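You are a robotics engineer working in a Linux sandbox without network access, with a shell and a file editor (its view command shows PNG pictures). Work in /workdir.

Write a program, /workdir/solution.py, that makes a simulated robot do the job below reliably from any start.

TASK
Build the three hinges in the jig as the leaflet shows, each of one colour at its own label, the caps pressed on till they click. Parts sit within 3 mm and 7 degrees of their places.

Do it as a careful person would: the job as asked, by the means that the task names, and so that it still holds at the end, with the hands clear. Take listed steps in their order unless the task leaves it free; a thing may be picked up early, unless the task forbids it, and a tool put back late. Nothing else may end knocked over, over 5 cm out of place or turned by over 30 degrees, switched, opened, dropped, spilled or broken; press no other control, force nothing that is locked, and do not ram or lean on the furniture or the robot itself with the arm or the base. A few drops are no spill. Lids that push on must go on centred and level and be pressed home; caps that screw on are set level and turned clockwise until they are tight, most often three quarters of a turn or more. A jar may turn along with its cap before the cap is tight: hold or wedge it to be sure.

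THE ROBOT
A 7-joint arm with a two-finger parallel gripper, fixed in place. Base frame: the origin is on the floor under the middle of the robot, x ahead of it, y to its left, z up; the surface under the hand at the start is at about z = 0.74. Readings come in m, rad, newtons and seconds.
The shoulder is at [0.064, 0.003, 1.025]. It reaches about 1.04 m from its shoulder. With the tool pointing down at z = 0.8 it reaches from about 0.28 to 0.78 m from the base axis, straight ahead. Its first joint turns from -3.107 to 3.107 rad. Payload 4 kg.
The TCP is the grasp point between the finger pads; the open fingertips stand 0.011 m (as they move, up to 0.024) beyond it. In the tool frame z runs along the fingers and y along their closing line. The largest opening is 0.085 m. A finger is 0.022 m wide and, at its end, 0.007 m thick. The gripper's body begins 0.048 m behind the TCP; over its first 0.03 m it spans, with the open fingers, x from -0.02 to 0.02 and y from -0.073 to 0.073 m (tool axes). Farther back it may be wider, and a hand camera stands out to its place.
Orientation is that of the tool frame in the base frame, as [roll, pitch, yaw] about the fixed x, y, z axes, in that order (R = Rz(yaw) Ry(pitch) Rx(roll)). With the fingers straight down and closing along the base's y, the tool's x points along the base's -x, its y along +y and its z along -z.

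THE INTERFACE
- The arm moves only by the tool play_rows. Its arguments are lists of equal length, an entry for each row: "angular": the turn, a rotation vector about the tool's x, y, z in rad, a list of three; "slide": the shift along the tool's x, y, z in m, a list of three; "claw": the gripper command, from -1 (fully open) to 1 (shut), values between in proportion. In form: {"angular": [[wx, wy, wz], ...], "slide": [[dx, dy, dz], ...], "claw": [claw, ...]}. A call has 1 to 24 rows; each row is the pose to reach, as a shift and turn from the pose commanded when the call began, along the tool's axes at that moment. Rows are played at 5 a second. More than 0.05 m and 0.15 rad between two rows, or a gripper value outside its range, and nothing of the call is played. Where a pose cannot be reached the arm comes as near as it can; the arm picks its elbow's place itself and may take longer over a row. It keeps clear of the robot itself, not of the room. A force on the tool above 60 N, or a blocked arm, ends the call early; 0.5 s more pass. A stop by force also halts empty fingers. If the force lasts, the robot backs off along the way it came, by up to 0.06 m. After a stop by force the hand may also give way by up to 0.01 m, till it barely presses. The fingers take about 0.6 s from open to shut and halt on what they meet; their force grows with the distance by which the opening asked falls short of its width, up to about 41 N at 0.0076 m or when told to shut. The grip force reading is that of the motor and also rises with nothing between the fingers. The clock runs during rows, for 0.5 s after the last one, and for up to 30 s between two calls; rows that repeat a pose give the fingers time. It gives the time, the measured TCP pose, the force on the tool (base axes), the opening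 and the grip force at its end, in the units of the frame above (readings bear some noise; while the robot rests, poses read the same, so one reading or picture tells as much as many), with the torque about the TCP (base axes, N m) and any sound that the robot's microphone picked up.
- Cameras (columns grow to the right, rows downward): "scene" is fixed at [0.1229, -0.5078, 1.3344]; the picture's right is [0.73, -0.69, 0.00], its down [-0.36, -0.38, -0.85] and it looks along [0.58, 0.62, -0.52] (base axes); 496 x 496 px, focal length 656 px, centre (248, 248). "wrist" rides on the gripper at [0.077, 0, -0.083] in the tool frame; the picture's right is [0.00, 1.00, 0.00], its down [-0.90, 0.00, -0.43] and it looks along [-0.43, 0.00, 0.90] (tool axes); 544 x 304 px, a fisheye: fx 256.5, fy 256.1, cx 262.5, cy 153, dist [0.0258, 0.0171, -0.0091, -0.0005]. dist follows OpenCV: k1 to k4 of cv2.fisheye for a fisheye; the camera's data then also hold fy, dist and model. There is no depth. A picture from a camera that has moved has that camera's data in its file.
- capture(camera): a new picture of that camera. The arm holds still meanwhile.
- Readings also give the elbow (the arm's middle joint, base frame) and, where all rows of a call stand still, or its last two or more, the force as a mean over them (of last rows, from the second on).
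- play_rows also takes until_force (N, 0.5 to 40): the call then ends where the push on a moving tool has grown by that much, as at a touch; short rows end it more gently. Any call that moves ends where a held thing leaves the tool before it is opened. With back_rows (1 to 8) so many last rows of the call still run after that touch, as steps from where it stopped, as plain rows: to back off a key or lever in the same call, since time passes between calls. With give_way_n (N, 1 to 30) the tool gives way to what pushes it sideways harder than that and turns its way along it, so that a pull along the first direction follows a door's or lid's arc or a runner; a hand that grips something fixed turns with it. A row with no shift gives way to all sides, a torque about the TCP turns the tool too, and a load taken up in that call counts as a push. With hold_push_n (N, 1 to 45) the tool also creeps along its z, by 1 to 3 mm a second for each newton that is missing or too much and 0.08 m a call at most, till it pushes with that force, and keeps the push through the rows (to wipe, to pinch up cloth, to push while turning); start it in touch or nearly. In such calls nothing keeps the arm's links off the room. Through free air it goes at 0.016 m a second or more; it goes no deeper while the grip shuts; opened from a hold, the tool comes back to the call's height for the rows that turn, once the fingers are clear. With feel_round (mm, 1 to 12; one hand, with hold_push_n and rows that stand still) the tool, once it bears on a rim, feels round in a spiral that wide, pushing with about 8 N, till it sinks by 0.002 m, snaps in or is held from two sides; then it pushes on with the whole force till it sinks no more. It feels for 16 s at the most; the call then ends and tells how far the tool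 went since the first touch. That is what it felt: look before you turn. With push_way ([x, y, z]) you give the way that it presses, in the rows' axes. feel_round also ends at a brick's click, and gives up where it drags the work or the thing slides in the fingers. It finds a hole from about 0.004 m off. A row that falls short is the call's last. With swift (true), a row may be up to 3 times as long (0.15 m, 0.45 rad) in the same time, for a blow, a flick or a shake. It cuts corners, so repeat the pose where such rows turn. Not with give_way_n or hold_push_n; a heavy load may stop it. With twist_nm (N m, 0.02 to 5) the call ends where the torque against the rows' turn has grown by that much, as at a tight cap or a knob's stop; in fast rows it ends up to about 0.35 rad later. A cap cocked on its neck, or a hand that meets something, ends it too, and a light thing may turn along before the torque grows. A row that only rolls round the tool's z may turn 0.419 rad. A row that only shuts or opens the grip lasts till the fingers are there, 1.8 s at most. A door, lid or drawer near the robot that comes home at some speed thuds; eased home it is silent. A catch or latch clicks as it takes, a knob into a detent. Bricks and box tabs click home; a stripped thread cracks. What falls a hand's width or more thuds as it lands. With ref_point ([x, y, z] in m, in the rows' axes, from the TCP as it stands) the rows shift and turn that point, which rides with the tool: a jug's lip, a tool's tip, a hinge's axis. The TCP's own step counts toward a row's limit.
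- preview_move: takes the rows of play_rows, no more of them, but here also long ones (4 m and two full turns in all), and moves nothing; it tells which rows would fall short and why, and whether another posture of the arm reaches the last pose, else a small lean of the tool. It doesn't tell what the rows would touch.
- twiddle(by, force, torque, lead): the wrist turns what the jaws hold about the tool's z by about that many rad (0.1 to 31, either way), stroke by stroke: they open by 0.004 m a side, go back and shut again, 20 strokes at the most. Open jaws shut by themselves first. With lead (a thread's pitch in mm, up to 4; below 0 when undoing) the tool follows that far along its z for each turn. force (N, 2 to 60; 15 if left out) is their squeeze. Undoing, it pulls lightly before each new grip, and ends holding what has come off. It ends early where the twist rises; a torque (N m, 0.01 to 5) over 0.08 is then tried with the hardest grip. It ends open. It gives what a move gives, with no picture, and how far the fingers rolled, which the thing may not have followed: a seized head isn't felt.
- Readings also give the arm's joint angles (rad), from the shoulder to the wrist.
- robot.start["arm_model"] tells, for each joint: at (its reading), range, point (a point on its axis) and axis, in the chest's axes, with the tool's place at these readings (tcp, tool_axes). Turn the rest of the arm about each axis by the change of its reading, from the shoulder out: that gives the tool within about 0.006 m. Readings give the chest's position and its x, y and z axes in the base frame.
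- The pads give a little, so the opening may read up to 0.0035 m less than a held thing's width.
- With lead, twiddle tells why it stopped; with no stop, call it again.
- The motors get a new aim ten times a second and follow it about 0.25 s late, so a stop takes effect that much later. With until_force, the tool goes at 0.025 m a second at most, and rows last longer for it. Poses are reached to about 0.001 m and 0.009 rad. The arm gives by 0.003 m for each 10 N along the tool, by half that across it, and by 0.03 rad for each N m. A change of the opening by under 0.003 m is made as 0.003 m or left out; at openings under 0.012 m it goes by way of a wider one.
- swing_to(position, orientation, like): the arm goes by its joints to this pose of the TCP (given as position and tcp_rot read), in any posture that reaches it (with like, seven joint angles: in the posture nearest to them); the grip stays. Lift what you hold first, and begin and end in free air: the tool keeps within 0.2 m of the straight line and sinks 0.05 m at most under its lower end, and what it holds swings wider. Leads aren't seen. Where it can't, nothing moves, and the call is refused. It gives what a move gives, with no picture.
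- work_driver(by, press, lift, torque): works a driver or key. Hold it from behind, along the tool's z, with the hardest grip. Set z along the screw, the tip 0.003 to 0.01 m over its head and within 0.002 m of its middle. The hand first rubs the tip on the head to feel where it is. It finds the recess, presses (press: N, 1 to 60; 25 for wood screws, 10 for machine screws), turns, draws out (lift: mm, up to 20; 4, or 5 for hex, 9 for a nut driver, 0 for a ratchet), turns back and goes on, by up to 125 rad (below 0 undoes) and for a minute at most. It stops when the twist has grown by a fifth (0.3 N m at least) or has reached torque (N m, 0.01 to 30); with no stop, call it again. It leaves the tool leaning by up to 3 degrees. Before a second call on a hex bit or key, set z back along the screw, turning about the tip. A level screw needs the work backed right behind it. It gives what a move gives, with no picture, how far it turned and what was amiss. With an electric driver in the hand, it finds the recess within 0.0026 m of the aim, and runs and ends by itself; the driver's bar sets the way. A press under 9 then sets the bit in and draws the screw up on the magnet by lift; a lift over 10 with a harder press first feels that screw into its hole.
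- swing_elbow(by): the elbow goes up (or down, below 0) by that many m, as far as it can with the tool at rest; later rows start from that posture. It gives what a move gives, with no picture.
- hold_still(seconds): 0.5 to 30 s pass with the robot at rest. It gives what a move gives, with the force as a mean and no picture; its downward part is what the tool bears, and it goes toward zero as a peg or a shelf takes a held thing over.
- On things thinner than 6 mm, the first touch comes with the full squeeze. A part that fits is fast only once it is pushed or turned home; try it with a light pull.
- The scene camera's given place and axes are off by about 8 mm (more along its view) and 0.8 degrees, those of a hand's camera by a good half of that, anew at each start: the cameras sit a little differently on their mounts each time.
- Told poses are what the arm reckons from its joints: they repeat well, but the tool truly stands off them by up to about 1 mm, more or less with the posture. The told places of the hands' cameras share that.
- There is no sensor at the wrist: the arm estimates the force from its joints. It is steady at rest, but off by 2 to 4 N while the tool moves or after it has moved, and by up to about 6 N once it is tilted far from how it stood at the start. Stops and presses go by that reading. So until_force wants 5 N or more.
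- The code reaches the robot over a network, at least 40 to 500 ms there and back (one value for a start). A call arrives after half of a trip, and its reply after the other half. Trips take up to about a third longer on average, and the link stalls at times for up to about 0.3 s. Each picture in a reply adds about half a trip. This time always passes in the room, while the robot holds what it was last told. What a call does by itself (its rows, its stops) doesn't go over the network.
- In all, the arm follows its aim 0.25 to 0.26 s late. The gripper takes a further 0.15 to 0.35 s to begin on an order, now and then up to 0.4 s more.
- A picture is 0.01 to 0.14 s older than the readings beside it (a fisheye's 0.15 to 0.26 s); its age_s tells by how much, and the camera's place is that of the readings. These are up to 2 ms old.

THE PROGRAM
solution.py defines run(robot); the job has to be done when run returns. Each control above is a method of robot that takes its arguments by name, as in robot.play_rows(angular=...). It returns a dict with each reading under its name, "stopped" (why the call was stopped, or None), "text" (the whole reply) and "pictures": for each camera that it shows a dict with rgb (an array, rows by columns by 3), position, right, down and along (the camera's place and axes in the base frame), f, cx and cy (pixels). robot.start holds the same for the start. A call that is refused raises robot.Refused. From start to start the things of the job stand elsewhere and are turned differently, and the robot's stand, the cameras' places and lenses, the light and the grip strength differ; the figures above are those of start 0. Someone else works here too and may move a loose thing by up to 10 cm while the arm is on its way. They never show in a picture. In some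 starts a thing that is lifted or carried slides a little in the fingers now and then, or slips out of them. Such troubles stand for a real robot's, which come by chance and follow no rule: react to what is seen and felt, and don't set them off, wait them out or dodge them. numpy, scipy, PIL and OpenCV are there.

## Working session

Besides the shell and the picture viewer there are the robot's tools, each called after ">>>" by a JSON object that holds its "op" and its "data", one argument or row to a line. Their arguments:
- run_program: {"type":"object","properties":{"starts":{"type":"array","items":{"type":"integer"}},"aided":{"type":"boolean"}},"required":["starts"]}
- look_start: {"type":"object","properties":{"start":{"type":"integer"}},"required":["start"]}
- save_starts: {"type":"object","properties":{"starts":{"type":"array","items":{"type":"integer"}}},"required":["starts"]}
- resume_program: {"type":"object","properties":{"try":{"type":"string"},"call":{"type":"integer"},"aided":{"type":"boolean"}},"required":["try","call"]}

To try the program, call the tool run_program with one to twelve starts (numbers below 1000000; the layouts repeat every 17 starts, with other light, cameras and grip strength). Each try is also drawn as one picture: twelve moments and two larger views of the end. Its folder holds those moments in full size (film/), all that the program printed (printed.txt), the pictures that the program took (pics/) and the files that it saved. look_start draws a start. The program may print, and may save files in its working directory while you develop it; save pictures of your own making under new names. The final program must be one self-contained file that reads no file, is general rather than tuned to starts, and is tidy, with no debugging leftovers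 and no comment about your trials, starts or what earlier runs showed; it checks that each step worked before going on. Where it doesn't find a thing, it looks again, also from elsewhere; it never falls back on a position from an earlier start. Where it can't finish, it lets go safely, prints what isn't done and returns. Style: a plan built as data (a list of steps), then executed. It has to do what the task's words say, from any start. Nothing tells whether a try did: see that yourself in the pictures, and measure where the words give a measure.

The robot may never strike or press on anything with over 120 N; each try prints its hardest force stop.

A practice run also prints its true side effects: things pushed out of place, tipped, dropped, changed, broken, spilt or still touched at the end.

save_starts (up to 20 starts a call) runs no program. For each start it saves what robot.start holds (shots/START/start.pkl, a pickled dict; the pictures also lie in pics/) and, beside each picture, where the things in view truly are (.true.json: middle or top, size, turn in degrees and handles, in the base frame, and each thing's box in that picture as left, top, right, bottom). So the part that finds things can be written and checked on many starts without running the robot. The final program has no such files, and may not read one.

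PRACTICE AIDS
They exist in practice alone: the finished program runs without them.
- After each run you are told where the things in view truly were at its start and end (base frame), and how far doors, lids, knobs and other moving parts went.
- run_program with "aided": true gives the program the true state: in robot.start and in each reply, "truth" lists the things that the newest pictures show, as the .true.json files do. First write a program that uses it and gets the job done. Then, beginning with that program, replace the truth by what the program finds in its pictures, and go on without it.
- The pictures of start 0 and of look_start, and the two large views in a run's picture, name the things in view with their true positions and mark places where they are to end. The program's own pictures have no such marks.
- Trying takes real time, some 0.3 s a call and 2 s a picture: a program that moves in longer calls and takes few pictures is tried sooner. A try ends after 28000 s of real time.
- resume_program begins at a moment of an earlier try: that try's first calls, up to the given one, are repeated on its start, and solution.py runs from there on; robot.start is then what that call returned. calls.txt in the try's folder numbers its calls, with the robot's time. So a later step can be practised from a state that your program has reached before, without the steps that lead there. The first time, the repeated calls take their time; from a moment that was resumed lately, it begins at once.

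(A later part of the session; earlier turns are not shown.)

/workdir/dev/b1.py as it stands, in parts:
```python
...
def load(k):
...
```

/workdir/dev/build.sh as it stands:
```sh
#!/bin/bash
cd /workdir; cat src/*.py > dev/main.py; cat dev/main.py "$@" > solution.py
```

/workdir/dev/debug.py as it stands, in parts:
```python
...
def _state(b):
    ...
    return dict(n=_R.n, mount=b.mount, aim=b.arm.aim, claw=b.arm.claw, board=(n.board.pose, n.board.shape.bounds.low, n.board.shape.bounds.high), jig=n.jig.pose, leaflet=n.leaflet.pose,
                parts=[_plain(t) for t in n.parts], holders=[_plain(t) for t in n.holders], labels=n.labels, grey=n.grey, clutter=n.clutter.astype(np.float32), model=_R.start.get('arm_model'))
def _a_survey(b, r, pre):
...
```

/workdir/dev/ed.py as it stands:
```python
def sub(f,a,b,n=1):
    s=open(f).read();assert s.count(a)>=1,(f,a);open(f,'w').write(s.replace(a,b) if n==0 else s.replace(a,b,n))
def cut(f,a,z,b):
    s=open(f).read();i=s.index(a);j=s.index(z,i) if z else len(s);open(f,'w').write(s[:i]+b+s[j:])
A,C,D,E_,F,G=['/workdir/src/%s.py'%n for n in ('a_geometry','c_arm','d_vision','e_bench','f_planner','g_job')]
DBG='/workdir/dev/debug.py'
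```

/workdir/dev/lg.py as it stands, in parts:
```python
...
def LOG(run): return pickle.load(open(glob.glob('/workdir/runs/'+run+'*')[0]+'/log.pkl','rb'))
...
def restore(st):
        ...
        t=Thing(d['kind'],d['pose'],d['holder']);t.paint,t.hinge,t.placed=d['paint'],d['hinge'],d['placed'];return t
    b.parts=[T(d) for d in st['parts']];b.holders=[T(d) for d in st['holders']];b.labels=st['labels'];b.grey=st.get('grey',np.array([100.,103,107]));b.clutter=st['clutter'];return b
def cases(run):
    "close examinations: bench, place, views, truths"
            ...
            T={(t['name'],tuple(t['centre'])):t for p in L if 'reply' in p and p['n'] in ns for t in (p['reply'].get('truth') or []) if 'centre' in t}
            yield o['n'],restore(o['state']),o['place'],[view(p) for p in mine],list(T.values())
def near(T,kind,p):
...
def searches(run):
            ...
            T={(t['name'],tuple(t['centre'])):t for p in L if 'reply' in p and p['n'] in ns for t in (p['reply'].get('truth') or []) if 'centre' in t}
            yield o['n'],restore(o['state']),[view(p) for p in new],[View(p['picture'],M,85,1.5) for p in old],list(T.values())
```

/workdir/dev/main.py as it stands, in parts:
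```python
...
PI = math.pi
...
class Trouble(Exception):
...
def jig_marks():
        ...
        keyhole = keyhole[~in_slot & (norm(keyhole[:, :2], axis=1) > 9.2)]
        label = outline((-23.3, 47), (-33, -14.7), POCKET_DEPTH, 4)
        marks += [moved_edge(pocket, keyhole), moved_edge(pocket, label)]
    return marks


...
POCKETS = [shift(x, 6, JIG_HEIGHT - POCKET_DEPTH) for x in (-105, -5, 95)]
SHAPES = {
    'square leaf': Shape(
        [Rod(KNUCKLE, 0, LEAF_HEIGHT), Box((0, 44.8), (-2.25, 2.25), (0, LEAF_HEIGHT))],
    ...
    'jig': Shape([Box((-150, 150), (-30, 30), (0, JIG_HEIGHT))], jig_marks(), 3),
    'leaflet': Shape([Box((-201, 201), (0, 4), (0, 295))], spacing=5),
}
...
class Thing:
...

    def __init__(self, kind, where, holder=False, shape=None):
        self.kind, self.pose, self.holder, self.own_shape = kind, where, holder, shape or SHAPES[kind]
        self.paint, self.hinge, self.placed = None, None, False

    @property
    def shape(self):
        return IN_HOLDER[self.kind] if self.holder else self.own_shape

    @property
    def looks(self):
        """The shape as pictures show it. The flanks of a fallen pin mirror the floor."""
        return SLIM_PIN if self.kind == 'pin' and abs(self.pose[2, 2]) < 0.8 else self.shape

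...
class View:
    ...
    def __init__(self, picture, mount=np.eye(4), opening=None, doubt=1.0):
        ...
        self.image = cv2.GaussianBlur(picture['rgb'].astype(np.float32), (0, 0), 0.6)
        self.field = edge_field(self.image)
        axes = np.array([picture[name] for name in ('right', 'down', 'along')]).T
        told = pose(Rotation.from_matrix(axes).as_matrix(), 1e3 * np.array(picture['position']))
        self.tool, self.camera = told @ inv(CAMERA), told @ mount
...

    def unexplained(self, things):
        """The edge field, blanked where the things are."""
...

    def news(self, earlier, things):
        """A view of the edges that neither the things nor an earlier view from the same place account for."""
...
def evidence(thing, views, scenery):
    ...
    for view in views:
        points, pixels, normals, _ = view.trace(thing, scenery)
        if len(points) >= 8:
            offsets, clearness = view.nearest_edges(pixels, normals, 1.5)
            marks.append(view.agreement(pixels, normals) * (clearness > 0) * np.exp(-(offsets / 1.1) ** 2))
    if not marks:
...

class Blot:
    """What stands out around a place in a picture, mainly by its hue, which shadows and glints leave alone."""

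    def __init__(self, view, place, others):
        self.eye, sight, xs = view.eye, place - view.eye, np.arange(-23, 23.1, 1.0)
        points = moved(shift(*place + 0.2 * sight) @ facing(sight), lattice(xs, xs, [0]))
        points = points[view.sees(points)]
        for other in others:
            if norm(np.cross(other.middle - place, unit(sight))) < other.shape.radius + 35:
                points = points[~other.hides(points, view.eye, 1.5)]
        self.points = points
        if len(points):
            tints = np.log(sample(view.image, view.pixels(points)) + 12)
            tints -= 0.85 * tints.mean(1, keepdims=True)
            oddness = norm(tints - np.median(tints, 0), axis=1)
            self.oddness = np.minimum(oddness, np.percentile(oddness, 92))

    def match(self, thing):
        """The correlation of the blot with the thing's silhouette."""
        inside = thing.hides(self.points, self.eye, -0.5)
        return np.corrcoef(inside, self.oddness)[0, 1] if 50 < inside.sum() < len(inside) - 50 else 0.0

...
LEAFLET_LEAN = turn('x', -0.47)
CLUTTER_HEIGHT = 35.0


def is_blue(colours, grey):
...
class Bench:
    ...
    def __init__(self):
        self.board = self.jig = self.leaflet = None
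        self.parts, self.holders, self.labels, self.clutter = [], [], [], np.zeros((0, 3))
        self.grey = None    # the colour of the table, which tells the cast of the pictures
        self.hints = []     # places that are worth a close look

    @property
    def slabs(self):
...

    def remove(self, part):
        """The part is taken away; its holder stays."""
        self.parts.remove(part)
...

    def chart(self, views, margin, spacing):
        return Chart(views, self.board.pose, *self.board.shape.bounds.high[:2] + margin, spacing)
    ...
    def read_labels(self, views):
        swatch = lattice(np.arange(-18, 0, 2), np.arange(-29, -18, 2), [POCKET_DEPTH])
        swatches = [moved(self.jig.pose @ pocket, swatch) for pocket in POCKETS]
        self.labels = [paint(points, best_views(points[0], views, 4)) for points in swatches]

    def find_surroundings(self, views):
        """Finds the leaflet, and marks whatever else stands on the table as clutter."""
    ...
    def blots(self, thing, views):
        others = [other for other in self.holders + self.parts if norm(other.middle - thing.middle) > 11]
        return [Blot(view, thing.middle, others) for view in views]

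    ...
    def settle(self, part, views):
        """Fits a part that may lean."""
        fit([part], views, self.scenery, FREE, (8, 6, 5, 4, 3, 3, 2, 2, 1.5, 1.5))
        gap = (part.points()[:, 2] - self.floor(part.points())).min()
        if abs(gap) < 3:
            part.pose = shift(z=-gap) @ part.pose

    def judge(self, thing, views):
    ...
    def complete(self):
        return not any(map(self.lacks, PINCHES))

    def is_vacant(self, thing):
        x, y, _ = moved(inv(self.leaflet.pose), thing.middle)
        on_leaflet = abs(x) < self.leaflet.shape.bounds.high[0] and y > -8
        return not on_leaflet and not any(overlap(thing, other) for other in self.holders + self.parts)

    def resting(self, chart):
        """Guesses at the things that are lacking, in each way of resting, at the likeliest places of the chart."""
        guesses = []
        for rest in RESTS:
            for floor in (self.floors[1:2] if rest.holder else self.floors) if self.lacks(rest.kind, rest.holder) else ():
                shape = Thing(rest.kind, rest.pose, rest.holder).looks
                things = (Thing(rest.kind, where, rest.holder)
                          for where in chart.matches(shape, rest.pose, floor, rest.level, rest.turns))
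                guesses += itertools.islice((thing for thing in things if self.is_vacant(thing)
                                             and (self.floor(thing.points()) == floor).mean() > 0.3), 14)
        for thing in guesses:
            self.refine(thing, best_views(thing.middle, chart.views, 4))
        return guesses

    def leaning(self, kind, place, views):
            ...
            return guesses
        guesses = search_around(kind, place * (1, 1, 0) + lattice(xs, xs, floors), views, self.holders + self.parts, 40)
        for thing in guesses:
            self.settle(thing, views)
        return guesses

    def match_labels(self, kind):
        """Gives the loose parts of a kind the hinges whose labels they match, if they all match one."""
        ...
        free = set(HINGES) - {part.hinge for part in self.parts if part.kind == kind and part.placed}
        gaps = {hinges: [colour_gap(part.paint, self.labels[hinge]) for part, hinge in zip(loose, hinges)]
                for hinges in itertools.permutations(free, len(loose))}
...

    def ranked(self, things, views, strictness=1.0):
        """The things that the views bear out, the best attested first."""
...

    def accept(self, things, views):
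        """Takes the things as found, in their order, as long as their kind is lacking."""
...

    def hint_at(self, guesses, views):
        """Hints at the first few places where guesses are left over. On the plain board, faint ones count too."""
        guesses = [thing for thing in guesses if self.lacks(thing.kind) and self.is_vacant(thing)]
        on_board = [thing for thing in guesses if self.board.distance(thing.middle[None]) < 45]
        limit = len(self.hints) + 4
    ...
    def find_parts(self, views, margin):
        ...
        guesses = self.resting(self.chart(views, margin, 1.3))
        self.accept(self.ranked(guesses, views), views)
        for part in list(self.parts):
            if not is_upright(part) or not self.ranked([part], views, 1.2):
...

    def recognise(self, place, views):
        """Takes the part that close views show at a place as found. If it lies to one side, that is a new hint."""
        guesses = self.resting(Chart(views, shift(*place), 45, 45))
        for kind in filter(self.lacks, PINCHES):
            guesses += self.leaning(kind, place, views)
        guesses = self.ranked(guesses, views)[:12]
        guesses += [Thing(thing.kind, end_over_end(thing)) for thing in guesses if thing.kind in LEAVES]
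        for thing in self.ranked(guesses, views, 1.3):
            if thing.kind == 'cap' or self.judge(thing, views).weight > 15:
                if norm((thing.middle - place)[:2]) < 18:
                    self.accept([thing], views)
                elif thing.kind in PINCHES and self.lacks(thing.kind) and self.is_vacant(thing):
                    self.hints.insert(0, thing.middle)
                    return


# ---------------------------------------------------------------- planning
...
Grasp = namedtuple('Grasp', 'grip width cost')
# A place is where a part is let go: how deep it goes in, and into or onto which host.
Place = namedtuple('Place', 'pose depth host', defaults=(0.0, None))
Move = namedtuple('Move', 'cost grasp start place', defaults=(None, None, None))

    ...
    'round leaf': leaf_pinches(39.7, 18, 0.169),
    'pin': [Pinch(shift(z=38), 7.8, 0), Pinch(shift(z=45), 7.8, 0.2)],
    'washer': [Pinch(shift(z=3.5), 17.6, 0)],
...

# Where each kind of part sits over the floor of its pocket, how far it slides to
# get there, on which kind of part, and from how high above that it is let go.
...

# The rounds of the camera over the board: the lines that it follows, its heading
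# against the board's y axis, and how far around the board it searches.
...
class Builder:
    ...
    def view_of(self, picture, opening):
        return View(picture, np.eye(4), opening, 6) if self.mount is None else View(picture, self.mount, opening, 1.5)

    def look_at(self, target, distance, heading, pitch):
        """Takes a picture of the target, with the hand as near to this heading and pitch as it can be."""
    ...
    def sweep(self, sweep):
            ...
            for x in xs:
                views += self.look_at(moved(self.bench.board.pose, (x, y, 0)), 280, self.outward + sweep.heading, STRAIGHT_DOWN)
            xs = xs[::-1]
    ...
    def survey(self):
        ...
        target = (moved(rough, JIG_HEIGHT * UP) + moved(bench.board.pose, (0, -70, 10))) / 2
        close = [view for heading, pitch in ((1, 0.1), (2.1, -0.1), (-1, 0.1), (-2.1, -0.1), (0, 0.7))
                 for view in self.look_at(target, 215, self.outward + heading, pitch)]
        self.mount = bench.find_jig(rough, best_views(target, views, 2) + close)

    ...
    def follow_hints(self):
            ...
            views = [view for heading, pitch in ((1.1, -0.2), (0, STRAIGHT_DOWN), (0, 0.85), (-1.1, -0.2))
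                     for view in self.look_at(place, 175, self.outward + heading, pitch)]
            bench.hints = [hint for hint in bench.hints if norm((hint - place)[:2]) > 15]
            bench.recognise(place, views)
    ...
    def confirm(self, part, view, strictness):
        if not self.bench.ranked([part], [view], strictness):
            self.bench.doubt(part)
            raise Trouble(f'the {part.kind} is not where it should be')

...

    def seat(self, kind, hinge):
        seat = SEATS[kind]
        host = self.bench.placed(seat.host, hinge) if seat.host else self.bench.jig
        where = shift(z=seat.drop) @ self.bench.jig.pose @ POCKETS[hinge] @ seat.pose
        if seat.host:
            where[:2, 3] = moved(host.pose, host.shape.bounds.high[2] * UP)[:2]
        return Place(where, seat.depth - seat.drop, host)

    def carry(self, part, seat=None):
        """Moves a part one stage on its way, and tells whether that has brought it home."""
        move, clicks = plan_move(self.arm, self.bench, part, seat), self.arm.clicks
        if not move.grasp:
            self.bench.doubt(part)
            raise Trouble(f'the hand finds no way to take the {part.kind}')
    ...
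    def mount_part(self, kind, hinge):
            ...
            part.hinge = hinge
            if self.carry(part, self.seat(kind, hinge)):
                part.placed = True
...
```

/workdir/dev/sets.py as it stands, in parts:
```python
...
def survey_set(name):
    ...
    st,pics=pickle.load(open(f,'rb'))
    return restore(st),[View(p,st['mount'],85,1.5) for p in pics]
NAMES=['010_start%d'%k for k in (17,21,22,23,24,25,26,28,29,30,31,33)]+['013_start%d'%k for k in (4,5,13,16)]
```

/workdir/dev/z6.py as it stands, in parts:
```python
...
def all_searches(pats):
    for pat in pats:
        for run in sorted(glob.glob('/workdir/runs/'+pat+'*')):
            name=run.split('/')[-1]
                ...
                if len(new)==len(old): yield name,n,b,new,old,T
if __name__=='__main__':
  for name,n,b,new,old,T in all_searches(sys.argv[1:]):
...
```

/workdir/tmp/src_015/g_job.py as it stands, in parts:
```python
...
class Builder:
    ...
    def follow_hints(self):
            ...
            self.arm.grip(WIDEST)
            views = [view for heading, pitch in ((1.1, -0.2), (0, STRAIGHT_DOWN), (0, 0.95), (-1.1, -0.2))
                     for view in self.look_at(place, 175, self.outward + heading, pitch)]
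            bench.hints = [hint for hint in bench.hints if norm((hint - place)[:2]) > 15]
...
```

View /workdir/tmp/a.png

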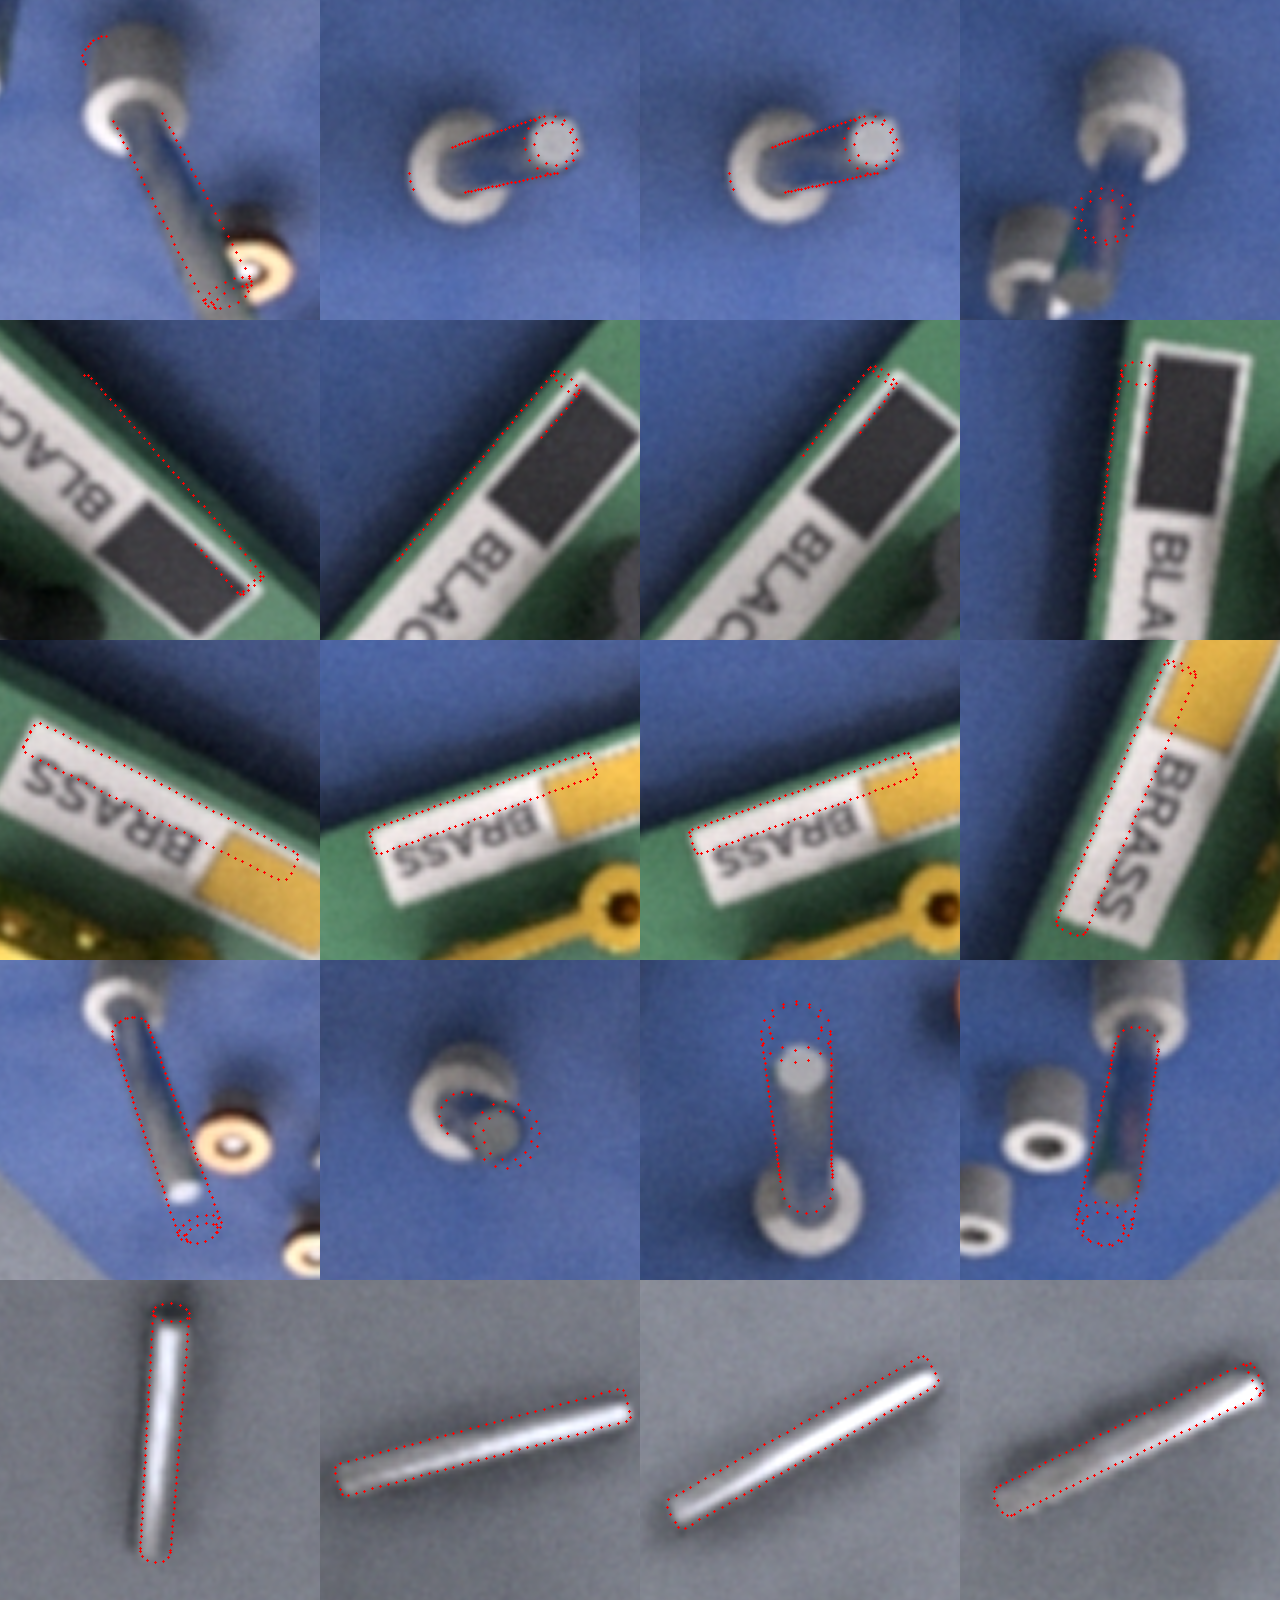

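```bash
cd /workdir && dev/py - <<'E'
from ed import *
sub(A,'''        label = outline((-23.3, 47), (-33, -14.7), POCKET_DEPTH, 4)
''','''        label = outline(*LABEL, POCKET_DEPTH, 4)
''')
sub(A,'''SHAPES = {
''','''LABEL = (-23.3, 47), (-33, -14.7)
SHAPES = {
''')
sub(A,'''    'leaflet': Shape(''','''    'label': Shape([Box(*LABEL, (POCKET_DEPTH - 1, POCKET_DEPTH))], spacing=5),
    'leaflet': Shape(''')
sub(D,'''        self.field = edge_field(self.image)
        axes''','''        self.field = edge_field(self.image)
        self.muted = np.zeros(self.field.shape[:2], np.uint8)
        axes''')
cut(D,"    def unexplained(self","    def news(",'''    def cover(self, things):
        """A mask of the pixels that the things take up."""
        mask = np.zeros_like(self.muted)
        for thing in things:
            cv2.fillConvexPoly(mask, cv2.convexHull(self.pixels(thing.points()).round().astype(np.int32)), 1)
        return cv2.dilate(mask, np.ones((5, 5)))

    def mute(self, jig, labels):
        """The jig's own edges and the print on its labels are no evidence of a part."""
        columns, rows = self.trace(jig, [])[1].round().astype(int).T
        self.muted[rows, columns] = 1
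        self.muted = cv2.dilate(self.muted, np.ones((5, 5))) | self.cover(labels)

    def unexplained(self, things):
        """The edge field, blanked where the things are."""
        return self.field * (self.cover(things) | self.muted == 0)[..., None]

''')
sub(D,'''        points, pixels, normals, _ = view.trace(thing, scenery)
        if len(points) >= 8:
            offsets, clearness = view.nearest_edges(pixels, normals, 1.5)
''','''        _, pixels, normals, _ = view.trace(thing, scenery)
        counted = view.muted[tuple(pixels.round().astype(int).T[::-1])] == 0
        pixels, normals = pixels[counted], normals[counted]
        if len(pixels) >= 8:
            offsets, clearness = view.nearest_edges(pixels, normals, 1.5)
''')
cut(D,"class Blot:","    def match(self, thing):",'''class Blot:
    """What stands out from the floors around a place, mainly by its hue, which shadows and glints leave alone."""

    def __init__(self, view, place, others, slabs):
        self.eye, sight, xs = view.eye, place - view.eye, np.arange(-23, 23.1, 1.0)
        points = moved(shift(*place + 0.2 * sight) @ facing(sight), lattice(xs, xs, [0]))
        points = points[view.sees(points)]
        for other in others:
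            if norm(np.cross(other.middle - place, unit(sight))) < other.shape.radius + 35:
                points = points[~other.hides(points, view.eye, 1.5)]
        inner, outer = (sum(slab.hides(points, view.eye, swell) for slab in slabs) for swell in (-1.5, 1.5))
        self.points, floors = points[inner == outer], inner[inner == outer]
        if len(self.points):
            tints = np.log(sample(view.image, view.pixels(self.points)) + 12)
            tints -= 0.85 * tints.mean(1, keepdims=True)
            for floor in set(floors):
                tints[floors == floor] -= np.median(tints[floors == floor], 0)
            oddness = norm(tints, axis=1)
            self.oddness = np.minimum(oddness, np.percentile(oddness, 92))

''')
sub(E_,"self.parts, self.holders, self.labels, self.clutter = [], [], [], np.zeros((0, 3))","self.parts, self.holders, self.swatches, self.clutter = [], [], [], np.zeros((0, 3))")
sub(E_,'''    @property
    def scenery(self):
''','''    @property
    def labels(self):
        return [Thing('label', self.jig.pose @ pocket) for pocket in POCKETS]

    @property
    def scenery(self):
''')
cut(E_,"        swatches = [moved(self.jig","    def find_surroundings",'''        patches = [moved(label.pose, swatch) for label in self.labels]
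        self.swatches = [paint(points, best_views(points[0], views, 4)) for points in patches]

''')
sub(E_,"self.labels[hinge]","self.swatches[hinge]")
sub(E_,"Blot(view, thing.middle, others) for","Blot(view, thing.middle, others + self.labels, self.slabs) for")
sub(G,'''        return View(picture, np.eye(4), opening, 6) if self.mount is None else View(picture, self.mount, opening, 1.5)
''','''        if self.mount is None:
            return View(picture, np.eye(4), opening, 6)
        view = View(picture, self.mount, opening, 1.5)
        view.mute(self.bench.jig, self.bench.labels)
        return view
''')
sub(DBG,"labels=n.labels,","labels=n.swatches,")
sub('dev/lg.py',"b.labels=st['labels']","b.swatches=st['labels']")
sub('dev/lg.py',"yield o['n'],restore(o['state']),o['place'],[view(p) for p in mine],list(T.values())","b=restore(o['state'])\n            if 'grey' not in o['state']: b.grey=grey_of(L)\n            yield o['n'],b,o['place'],[mute(view(p),b) for p in mine],list(T.values())")
sub('dev/lg.py',"yield o['n'],restore(o['state']),[view(p) for p in new],","b=restore(o['state'])\n            yield o['n'],b,[mute(view(p),b) for p in new],")
sub('dev/lg.py',"def cases(run):",'''def mute(v,b): v.mute(b.jig,b.labels);return v
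def grey_of(L):
    c=np.vstack([o['picture']['rgb'][::8,::8].reshape(-1,3) for o in L if o.get('tag')=='look'][:10])+1.;bl=c[:,2]/c[:,0];return np.median(c[bl<np.percentile(bl,30)],0)
def cases(run):''')
sub('dev/sets.py',"return restore(st),[View(p,st['mount'],85,1.5) for p in pics]","b=restore(st);b.grey=grey_of([dict(tag='look',picture=p) for p in pics]);return b,[mute(View(p,st['mount'],85,1.5),b) for p in pics]")
E
bash dev/build.sh; cat > dev/z8.py <<'E'
from lg import *
import collections
res=collections.defaultdict(list)
class R:
    def __init__(s): s.start=pickle.load(open('/workdir/shots/0/start.pkl','rb'));s.Refused=KeyError
B=Builder(R())
for run in ('017_start54','017_start27','017_start28','017_start32','017_start25','017_start29'):
    seen=set()
    for n,b,p,vs,T in cases(run):
        B.bench=b
        for h in HINGES:
            c=moved(b.jig.pose@POCKETS[h],[0,0,0]);key=(h,sum(q.placed for q in b.parts),tuple((p[:2]//15).astype(int)))
            if norm((c-p)[:2])>32 or key in seen: continue
            seen.add(key)
            have=[k for k in SEATS if b.placed(k,h)];nxt=list(SEATS)[len(have)]
            def share(kind):
                s=B.seat(kind,h);t=Thing(kind,shift(z=-SEATS[kind].drop)@s.pose);fit([t],vs,b.scenery,(0.4,0.4,0.5,0.02,0.02,0.05),(2,1.5,1.5));return np.round(b.judge(t,vs),2).tolist()
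            res[nxt,False].append(share(nxt))
            for k in have[::-1]:
                q=b.placed(k,h);b.parts.remove(q)
                if k==have[-1]: res[k,True].append(share(k))
            b.parts=restore_parts if False else b.parts
            break
for k in sorted(res): print(k,len(res[k]),'share',np.percentile(np.array(res[k])[:,0],[0,25,50,75,100]).round(2),'weight',np.percentile(np.array(res[k])[:,1],[0,50,100]).round())
E
dev/py dev/z8.py
```

```text
('cap', False) 4 share [-0.63 -0.58 -0.55 -0.52 -0.45] weight [-197. -191. -180.]
('pin', False) 3 share [0.01 0.02 0.02 0.03 0.04] weight [-12. -12. -11.]
('pin', True) 54 share [0.24 0.43 0.5  0.54 0.65] weight [ 0. 14. 24.]
('round leaf', False) 32 share [0.03 0.07 0.08 0.09 0.11] weight [-33. -20. -13.]
('round leaf', True) 4 share [0.42 0.52 0.59 0.63 0.63] weight [32. 53. 59.]
('square leaf', True) 3 share [0.67 0.68 0.7  0.72 0.73] weight [58. 59. 62.]
('washer', False) 54 share [0.17 0.25 0.31 0.4  0.52] weight [-2.  4. 14.]
('washer', True) 32 share [0.47 0.56 0.64 0.7  0.78] weight [10. 18. 26.]
```

```bash
cd /workdir && dev/py - <<'E'
from ed import *
# seats move to the bench section
s=open(G).read();i=s.index("# Where each kind of part sits");j=s.index("# The rounds of the camera");seats=s[i:j];open(G,'w').write(s[:i]+s[j:])
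place='''# A place is where a part is let go: how deep it goes in, and into or onto which host.
Place = namedtuple('Place', 'pose depth host', defaults=(0.0, None))
'''
sub(F,place,'')
sub(E_,'''CLUTTER_HEIGHT = 35.0
''','''CLUTTER_HEIGHT = 35.0

'''+place+seats.rstrip('\n')+'\n')
cut(G,"    def seat(self, kind, hinge):","    def carry(","")
sub(G,"self.seat(kind, hinge)","self.bench.seat(kind, hinge)")
sub(E_,'''    def remove(self, part):
''','''    def seat(self, kind, hinge):
        """The place of a part on its hinge, if that is ready for it."""
        seat = SEATS[kind]
        host = self.placed(seat.host, hinge) if seat.host else self.jig
        if host is None or self.placed(kind, hinge):
            return None
        where = shift(z=seat.drop) @ self.jig.pose @ POCKETS[hinge] @ seat.pose
        if seat.host:
            where[:2, 3] = moved(host.pose, host.shape.bounds.high[2] * UP)[:2]
        return Place(where, seat.depth - seat.drop, host)

    def remove(self, part):
''')
sub(D,'''    def __init__(self, kind, where, holder=False, shape=None):
        self.kind, self.pose, self.holder, self.own_shape = kind, where, holder, shape or SHAPES[kind]
        self.paint, self.hinge, self.placed = None, None, False
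''','''    def __init__(self, kind, where, holder=False, shape=None, host=None):
        self.kind, self.pose, self.holder, self.own_shape = kind, where, holder, shape or SHAPES[kind]
        self.host, self.paint, self.hinge, self.placed = host, None, None, False
''')
cut(E_,"    def is_vacant(self","    def resting(",'''    def is_vacant(self, thing):
        """Whether there is room for one more such thing where it is."""
        x, y, _ = moved(inv(self.leaflet.pose), thing.middle)
        if not self.lacks(thing.kind, thing.holder and not thing.host):
            return False
        if abs(x) < self.leaflet.shape.bounds.high[0] and y > -8:
            return False
        others = [other for other in self.holders + self.parts if other.kind != thing.kind + ' holder']
        return bool(thing.host) or (self.jig.distance(thing.points()).min() > -2.5
                                    and not any(overlap(thing, other) for other in others))

    def is_plausible(self, thing, views):
        """Notes the thing's paint, and tells whether it has room and is not just a patch of the floor."""
        if not self.is_vacant(thing):
            return False
        thing.paint = paint(upper_side(thing), best_views(thing.middle, views, 4))
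        return not is_blue(thing.paint, self.grey) and not is_green(thing.paint, self.grey)

''')
sub(E_,"for floor in (self.floors[1:2] if rest.holder else self.floors) if self.lacks(rest.kind, rest.holder) else ():","floors = self.floors[1:2] if rest.holder else self.floors\n            for floor in floors if self.lacks(rest.kind, rest.holder) else ():")
sub(E_,'''        guesses = search_around(kind, place * (1, 1, 0) + lattice(xs, xs, floors), views, self.holders + self.parts, 40)
        for thing in guesses:
            self.settle(thing, views)
        return guesses
''','''        heights = np.add.outer(floors, [0] if kind in LEAVES else [0, 6, 12]).ravel()
        guesses = search_around(kind, place * (1, 1, 0) + lattice(xs, xs, heights), views, self.holders + self.parts, 40)
        for thing in guesses:
            self.settle(thing, views)
        return guesses

    def perched(self, kind, place, views):
        """Guesses at a part that has dropped into a holder or onto its seat near the place."""
        guesses = [Thing(kind, holder.pose, True, host=holder) for holder in self.holders if holder.kind == kind + ' holder']
        for seat in filter(None, (self.seat(kind, hinge) for hinge in HINGES)):
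            poses = yaws(shift(z=-SEATS[kind].drop) @ seat.pose, 24 if kind == 'round leaf' else 1)
            guesses += [Thing(kind, where, host=seat.host) for where in poses]
        guesses = [thing for thing in guesses if norm((thing.middle - place)[:2]) < 30]
        for thing in guesses:
            fit([thing], views, self.scenery, (0.4, 0.4, 0.5, 0.01, 0.01, 0.15), (4, 3, 2, 1.5), thing.pose)
        return self.ranked(guesses, views)[:1]
''')
cut(E_,"    def match_labels(self","    def ranked(",'''    def match_labels(self, new):
        """Gives a new part and the other loose ones of its kind the hinges whose labels they match, if they all do."""
        loose = [part for part in self.parts if part.kind == new.kind and not part.placed] + [new]
        free = [hinge for hinge in HINGES if not self.placed(new.kind, hinge)]
        gaps = {hinges: [colour_gap(part.paint, self.swatches[hinge]) for part, hinge in zip(loose, hinges)]
                for hinges in itertools.permutations(free, len(loose))}
        best = min(gaps, key=lambda hinges: sum(gaps[hinges]))
        if max(gaps[best]) > 1.0:
            return False
        for part, hinge in zip(loose, best):
            part.hinge = hinge
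        return True

''')
cut(E_,"    def accept(self","    def hint_at(",'''    def accept(self, thing, views):
        if self.is_plausible(thing, views) and (thing.kind not in COLOURED or self.match_labels(thing)):
            (self.parts if thing.kind in SEATS else self.holders).append(thing)
            self.holders = [holder for holder in self.holders if holder is not thing.host]

''')
sub(E_,"guesses = [thing for thing in guesses if self.lacks(thing.kind) and self.is_vacant(thing)]\n        on_board","guesses = list(filter(self.is_vacant, guesses))\n        on_board")
sub(E_,'''        self.accept(self.ranked(guesses, views), views)
''','''        for thing in self.ranked(guesses, views):
            self.accept(thing, views)
''')
cut(E_,"    def recognise(self",None,'''    def recognise(self, place, views):
        """Takes the part that close views show at a place as found. If it lies to one side, that is a new hint."""
        guesses, perched = self.resting(Chart(views, shift(*place), 45, 45)), []
        for kind in filter(self.lacks, SEATS):
            guesses += self.leaning(kind, place, views)
            perched += self.perched(kind, place, views)
        guesses = self.ranked(filter(self.is_vacant, guesses), views)[:12]
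        guesses += [Thing(thing.kind, end_over_end(thing)) for thing in guesses if thing.kind in LEAVES]
        guesses = [thing for thing in guesses if thing.kind == 'cap' or self.judge(thing, views).weight > 15]
        for thing in self.ranked(guesses + perched, views, 1.3):
            if thing.host or norm((thing.middle - place)[:2]) < 18:
                self.accept(thing, views)
            elif thing.kind in SEATS and self.is_plausible(thing, views):
                self.hints.insert(0, thing.middle)
                return
''')
sub(E_,"return not any(map(self.lacks, PINCHES))","return not any(map(self.lacks, SEATS))")
sub(F,"'pin': [Pinch(shift(z=38), 7.8, 0), Pinch(shift(z=45), 7.8, 0.2)],","""'pin': [Pinch(shift(z=38), 7.8, 0), Pinch(shift(z=45), 7.8, 0.2), Pinch(shift(z=26.5), 7.8, 1),
            Pinch(shift(z=26.5) @ turn('x', PI / 2), 53, 2)],""")
# varied views
cut(G,"    def look_at(self","    @property\n    def outward",'''    def look_at(self, target, distance, attitudes):
        """Takes pictures of the target, each with the hand near a heading and a pitch, and no two of them alike."""
        views, space = [], Space(self.bench)
        for heading, pitch in attitudes:
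            sight, options = (pointing(self.outward + heading, pitch) @ CAMERA)[:3, 2], []
            for swerve, tilt, back in lattice(np.radians(range(-180, 180, 15)), np.radians(range(-25, 60, 10)), (0, 50)):
                hand = pointing(self.outward + heading + swerve, tilt)
                along, eye = (hand @ CAMERA)[:3, 2:].T
                tool = shift(*target - (distance + back) * along - eye) @ hand
                sameness = sum(max(0.4 - angle_between(along, view.camera[:3, 2]), 0) for view in views)
                cost = 4 * angle_between(along, sight) + abs(swerve) + back / 50 + 10 * sameness + self.arm.strain(tool)
                options.append((cost, tool))
            for cost, tool in sorted(options, key=lambda option: option[0]):
                if cost < math.inf and space.lets_pass(shift(z=-10) @ tool, self.arm.opening):
                    self.travel(tool)
                    views.append(self.look())
                    break
        return views

''')
sub(G,"views += self.look_at(moved(self.bench.board.pose, (x, y, 0)), 280, self.outward + sweep.heading, STRAIGHT_DOWN)","views += self.look_at(moved(self.bench.board.pose, (x, y, 0)), 280, [(sweep.heading, STRAIGHT_DOWN)])")
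sub(G,'''        close = [view for heading, pitch in ((1, 0.1), (2.1, -0.1), (-1, 0.1), (-2.1, -0.1), (0, 0.7))
                 for view in self.look_at(target, 215, self.outward + heading, pitch)]
''','''        close = self.look_at(target, 215, [(1, 0.1), (2.1, -0.1), (-1, 0.1), (-2.1, -0.1), (0, 0.7)])
''')
sub(G,'''            views = [view for heading, pitch in ((1.1, -0.2), (0, STRAIGHT_DOWN), (0, 0.95), (-1.1, -0.2))
'''.replace('0.95','0.85')+'''                     for view in self.look_at(place, 175, self.outward + heading, pitch)]
''','''            views = self.look_at(place, 175, [(0, STRAIGHT_DOWN), (-1.2, -0.15), (0.6, -0.15), (2.5, -0.1)])
''')
sub('dev/p1.py','B.seat(','B.bench.seat(');sub('dev/p4.py','B.seat(','B.bench.seat(')
E
bash dev/build.sh; cat > dev/r2.py <<'E'
"replays all close examinations and compares with the truth"
from z6 import *
def runs(pats): return [r.split('/')[-1] for pat in pats for r in sorted(glob.glob('/workdir/runs/'+pat+'*'))]
if __name__=='__main__':
  for run in runs(sys.argv[1:]):
    if not any('state' in o for o in LOG(run)): continue
    seen=set()
    for n,b,p,vs,T in cases(run):
        key=(len(b.parts),sum(q.placed for q in b.parts),tuple((p[:2]//20).astype(int)))
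        if key in seen: continue
        seen.add(key)
        there=[(nm,c) for nm,c in lost(b,T) if norm((c-p)[:2])<45];pre=list(b.parts);t0=time.time();b.hints=[]
        b.recognise(p,vs);new=[q for q in b.parts if q not in pre]
        def d(x): return min([norm(x-c) for _,c in there] or [99])
        if there or new or b.hints: print(run[4:],n,[(nm.replace('hinge ',''),round(norm((c-p)[:2]))) for nm,c in there],'->',['%s%s d%.1f t%.0f e%.2f w%.0f'%(q.kind,'+h'*q.holder,d(moved(q.pose,q.own_shape.middle)),math.degrees(angle_between(q.pose[:3,2],UP)),*b.judge(q,vs)) for q in new],['hint d%.0f'%d(h) for h in b.hints],'%.0fs'%(time.time()-t0),flush=True)
E
(timeout 560 dev/py dev/r2.py 017_start2[589] 017_start32 > tmp/o1.txt 2>&1 &) ; timeout 560 dev/py dev/r2.py 017_start54 017_start27 015_start5[25] 015_start6 > tmp/o2.txt 2>&1; cat tmp/o1.txt tmp/o2.txt
```

```text
start25 151 [('pin 90', 41)] -> [] [] 4s
start25 201 [('pin 90', 1)] -> ['pin d1.4 t87 e0.73 w64'] [] 5s
start25 309 [('pin 180', 1)] -> ['pin d0.8 t1 e0.53 w26'] [] 6s
start25 366 [('bearing washer 0', 1)] -> ['washer d1.0 t0 e0.85 w70'] [] 4s
start25 442 [('bearing washer 180', 14)] -> ['washer d0.7 t0 e0.84 w63'] [] 5s
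start25 597 [('round leaf 90', 1)] -> ['round leaf d1.0 t90 e0.72 w120'] [] 20s
start25 638 [('round leaf 90', 1)] -> ['round leaf d0.7 t90 e0.73 w127'] [] 20s
start25 724 [('cap 94', 19)] -> [] ['hint d1'] 2s
start25 774 [('cap 94', 8)] -> [] [] 3s
start28 153 [('pin 0', 0)] -> ['pin d1.2 t0 e0.66 w50'] [] 5s
start28 206 [('pin 0', 2)] -> ['pin d0.7 t1 e0.45 w24'] [] 4s
start28 281 [('bearing washer 180', 6)] -> ['washer d1.2 t2 e0.89 w46'] [] 4s
start28 312 [('bearing washer 0', 3)] -> ['washer d1.0 t1 e0.78 w65'] [] 4s
start28 438 [] -> ['washer d99.0 t0 e0.53 w9'] [] 4s
start29 149 [('pin 19', 10)] -> ['pin d0.9 t20 e0.57 w32'] [] 5s
start29 249 [('pin 90', 37)] -> [] ['hint d1'] 5s
start29 263 [('pin 90', 1)] -> ['pin d1.5 t92 e0.50 w35'] [] 5s
start29 371 [('pin 19', 24)] -> [] ['hint d0'] 5s
start29 429 [('pin 90', 11)] -> ['pin d1.6 t88 e0.50 w37'] [] 5s
start29 559 [('pin 90', 1)] -> ['pin d1.0 t89 e0.41 w24'] [] 4s
start32 74 [('square leaf 90', 0)] -> ['square leaf d0.5 t91 e0.60 w138'] [] 23s
start32 118 [('square leaf 90', 1)] -> ['square leaf d0.5 t90 e0.67 w171'] [] 18s
start32 242 [('pin 0', 1)] -> ['pin d0.6 t0 e0.48 w27'] [] 5s
start32 344 [('bearing washer 0', 2)] -> ['washer d0.8 t1 e0.78 w64'] [] 4s
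start32 726 [('bearing washer 180', 21)] -> [] ['hint d0'] 4s
start32 740 [('bearing washer 0', 27), ('bearing washer 180', 0)] -> ['washer d0.5 t1 e0.81 w68', 'washer+h d0.9 t0 e0.63 w61'] [] 4s
start54 262 [('bearing washer 0', 3)] -> ['washer d1.0 t3 e0.75 w59'] [] 4s
start27 207 [('pin 90', 1)] -> ['pin d1.7 t88 e0.63 w53'] [] 5s
start27 361 [('pin 112', 27)] -> [] ['hint d2'] 5s
start27 382 [('pin 112', 1)] -> ['pin d1.6 t66 e0.40 w27'] [] 5s
start27 458 [('bearing washer 0', 2)] -> ['washer+h d1.2 t0 e0.64 w61'] [] 4s
start27 786 [('bearing washer 0', 2)] -> ['washer d1.3 t2 e0.77 w62'] [] 5s
start52 236 [('pin 112', 12)] -> ['pin d1.4 t66 e0.54 w41'] [] 6s
start55 67 [('round leaf 90', 2)] -> ['round leaf d2.7 t89 e0.83 w164'] [] 27s
start55 82 [('cap 94', 2)] -> ['cap d2.2 t94 e0.65 w23'] [] 2s
start55 119 [('round leaf 90', 2)] -> ['round leaf d2.3 t89 e0.68 w134'] [] 19s
start55 156 [('cap 94', 1)] -> ['cap d1.7 t94 e0.72 w31'] [] 2s
start55 264 [('square leaf 90', 18)] -> ['square leaf d2.1 t90 e0.58 w139'] [] 20s
start55 280 [('cap 94', 10)] -> ['cap d1.6 t94 e0.68 w27'] [] 2s
start55 580 [('pin 90', 10)] -> ['pin d2.5 t90 e0.55 w43'] [] 5s
start64 70 [('square leaf 17', 23)] -> [] [] 23s
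start64 86 [('square leaf 17', 21)] -> [] ['hint d0'] 22s
start64 173 [('square leaf 90', 17)] -> [] ['hint d1'] 18s
start67 68 [('square leaf 92', 12)] -> ['square leaf d1.2 t92 e0.62 w152'] [] 27s
start67 84 [('cap 94', 1)] -> ['cap d1.2 t94 e0.61 w21'] [] 2s
start67 175 [('square leaf 0', 6), ('square leaf 0', 9)] -> ['square leaf d1.7 t0 e0.48 w86'] [] 20s
start67 241 [('square leaf 90', 17)] -> ['square leaf d1.3 t90 e0.70 w156'] [] 21s
start67 259 [('cap 94', 4)] -> ['cap d1.2 t94 e0.68 w28'] [] 2s
start67 293 [('square leaf 90', 1)] -> ['square leaf d1.3 t90 e0.60 w124'] [] 18s
```

```bash
cd /workdir && dev/py - <<'E'
from ed import *
sub(E_,'''        fit([part], views, self.scenery, FREE, (8, 6, 5, 4, 3, 3, 2, 2, 1.5, 1.5))
''','''        fit([part], views, self.scenery, FREE, (8, 6, 5, 4, 3, 3, 2, 2, 1.5, 1.5))
        if angle_between(part.pose[:3, 2], UP) < 0.1:
            level = turn('z', bearing(part.pose[:3, 0]))
            part.pose = shift(*part.middle) @ level @ shift(*-part.shape.middle)
''')
sub(E_,"return self.ranked(guesses, views)[:1]","return self.ranked(guesses, views, 1.4)[:1]")
sub(E_,"self.ranked(guesses + perched, views, 1.3):","perched + self.ranked(guesses, views, 1.3):")
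sub(E_,'''        self.hints = []     # places that are worth a close look
''','''        self.hints = []     # places that are worth a close look
        self.misses = []    # parts that the hand could not take where they seemed to be
''')
sub(E_,'''        if abs(x) < self.leaflet.shape.bounds.high[0] and y > -8:
            return False
''','''        if abs(x) < self.leaflet.shape.bounds.high[0] and y > -8:
            return False
        if sum(miss.kind == thing.kind and norm(miss.middle - thing.middle) < 5 for miss in self.misses) > 2:
            return False
''')
sub(E_,'''    def chart(self, views''','''    def miss(self, part):
        self.doubt(part)
        self.misses.append(part)

    def chart(self, views''')
sub(G,'''            self.bench.doubt(part)
            raise Trouble(f'the fingers did not''','''            self.bench.miss(part)
            raise Trouble(f'the fingers did not''')
sub(G,'''            self.bench.doubt(part)
            raise Trouble(f'the hand finds''','''            self.bench.miss(part)
            raise Trouble(f'the hand finds''')
E
bash dev/build.sh; dev/py - <<'E'
from z7 import *
rows=[]
for n,b,p,vs,T in cases('017_start25'):
    if n not in (724,774): continue
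    G=b.resting(Chart(vs,shift(*p),45,45))+b.leaning('cap',p,vs);c=np.array([633,60,781])
    G.sort(key=lambda g:-b.judge(g,vs).weight)
    for g in G[:3]: print(n,(g.middle-c).round(1),np.round(b.judge(g,vs),2),np.round(evidence(g,vs,b.scenery),2),[round(float(x.match(g)),2) for x in b.blots(g,vs)],b.is_vacant(g),(paint(upper_side(g),vs)/b.grey).round(2))
    r=[]
    for v,bl in zip(vs,b.blots(G[0],vs)):
        w=copy.copy(v);im=v.picture['rgb'].copy();px=v.pixels(bl.points).round().astype(int);im[px[:,1],px[:,0]]=(255*bl.oddness/bl.oddness.max())[:,None];w.picture=dict(v.picture,rgb=im);r.append(crop(w,G[:1],G[0].middle,40,4,b.scenery))
    rows.append(np.hstack(r))
cv2.imwrite('/workdir/tmp/a.png',np.vstack(rows)[...,::-1])
E
```

```text
724 [-0.6 -0.6  0.2] [  0.39 -20.62] [0.29 3.72] [0.74, 0.93, 0.7, 0.82] True [1.22 1.17 1.18]
724 [2.  1.1 0.2] [  0.01 -57.56] [ 0.04 -7.07] [0.65, 0.69, 0.66, 0.67] True [1.03 0.92 0.82]
724 [ -3.7  -3.  -21.8] [  -0.23 -111.26] [ 0.09 -3.47] [0.3, 0.78, 0.44, 0.0] False [0.94 0.88 0.9 ]
774 [ 0.8 -0.4  2.6] [  0.17 -47.23] [ 0.18 -1.2 ] [0.65, 0.81, 0.81, 0.49] True [1.04 0.97 0.99]
774 [ -3.5  -0.4 -19.4] [ -0.09 -85.14] [ 0.1  -3.07] [0.31, 0.8, 0.8, 0.14] False [1.05 0.98 0.96]
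774 [ -4.8   1.5 -21.8] [ -0.09 -89.72] [ 0.12 -4.34] [0.08, 0.91, 0.91, 0.07] False [0.94 0.9  0.89]
```

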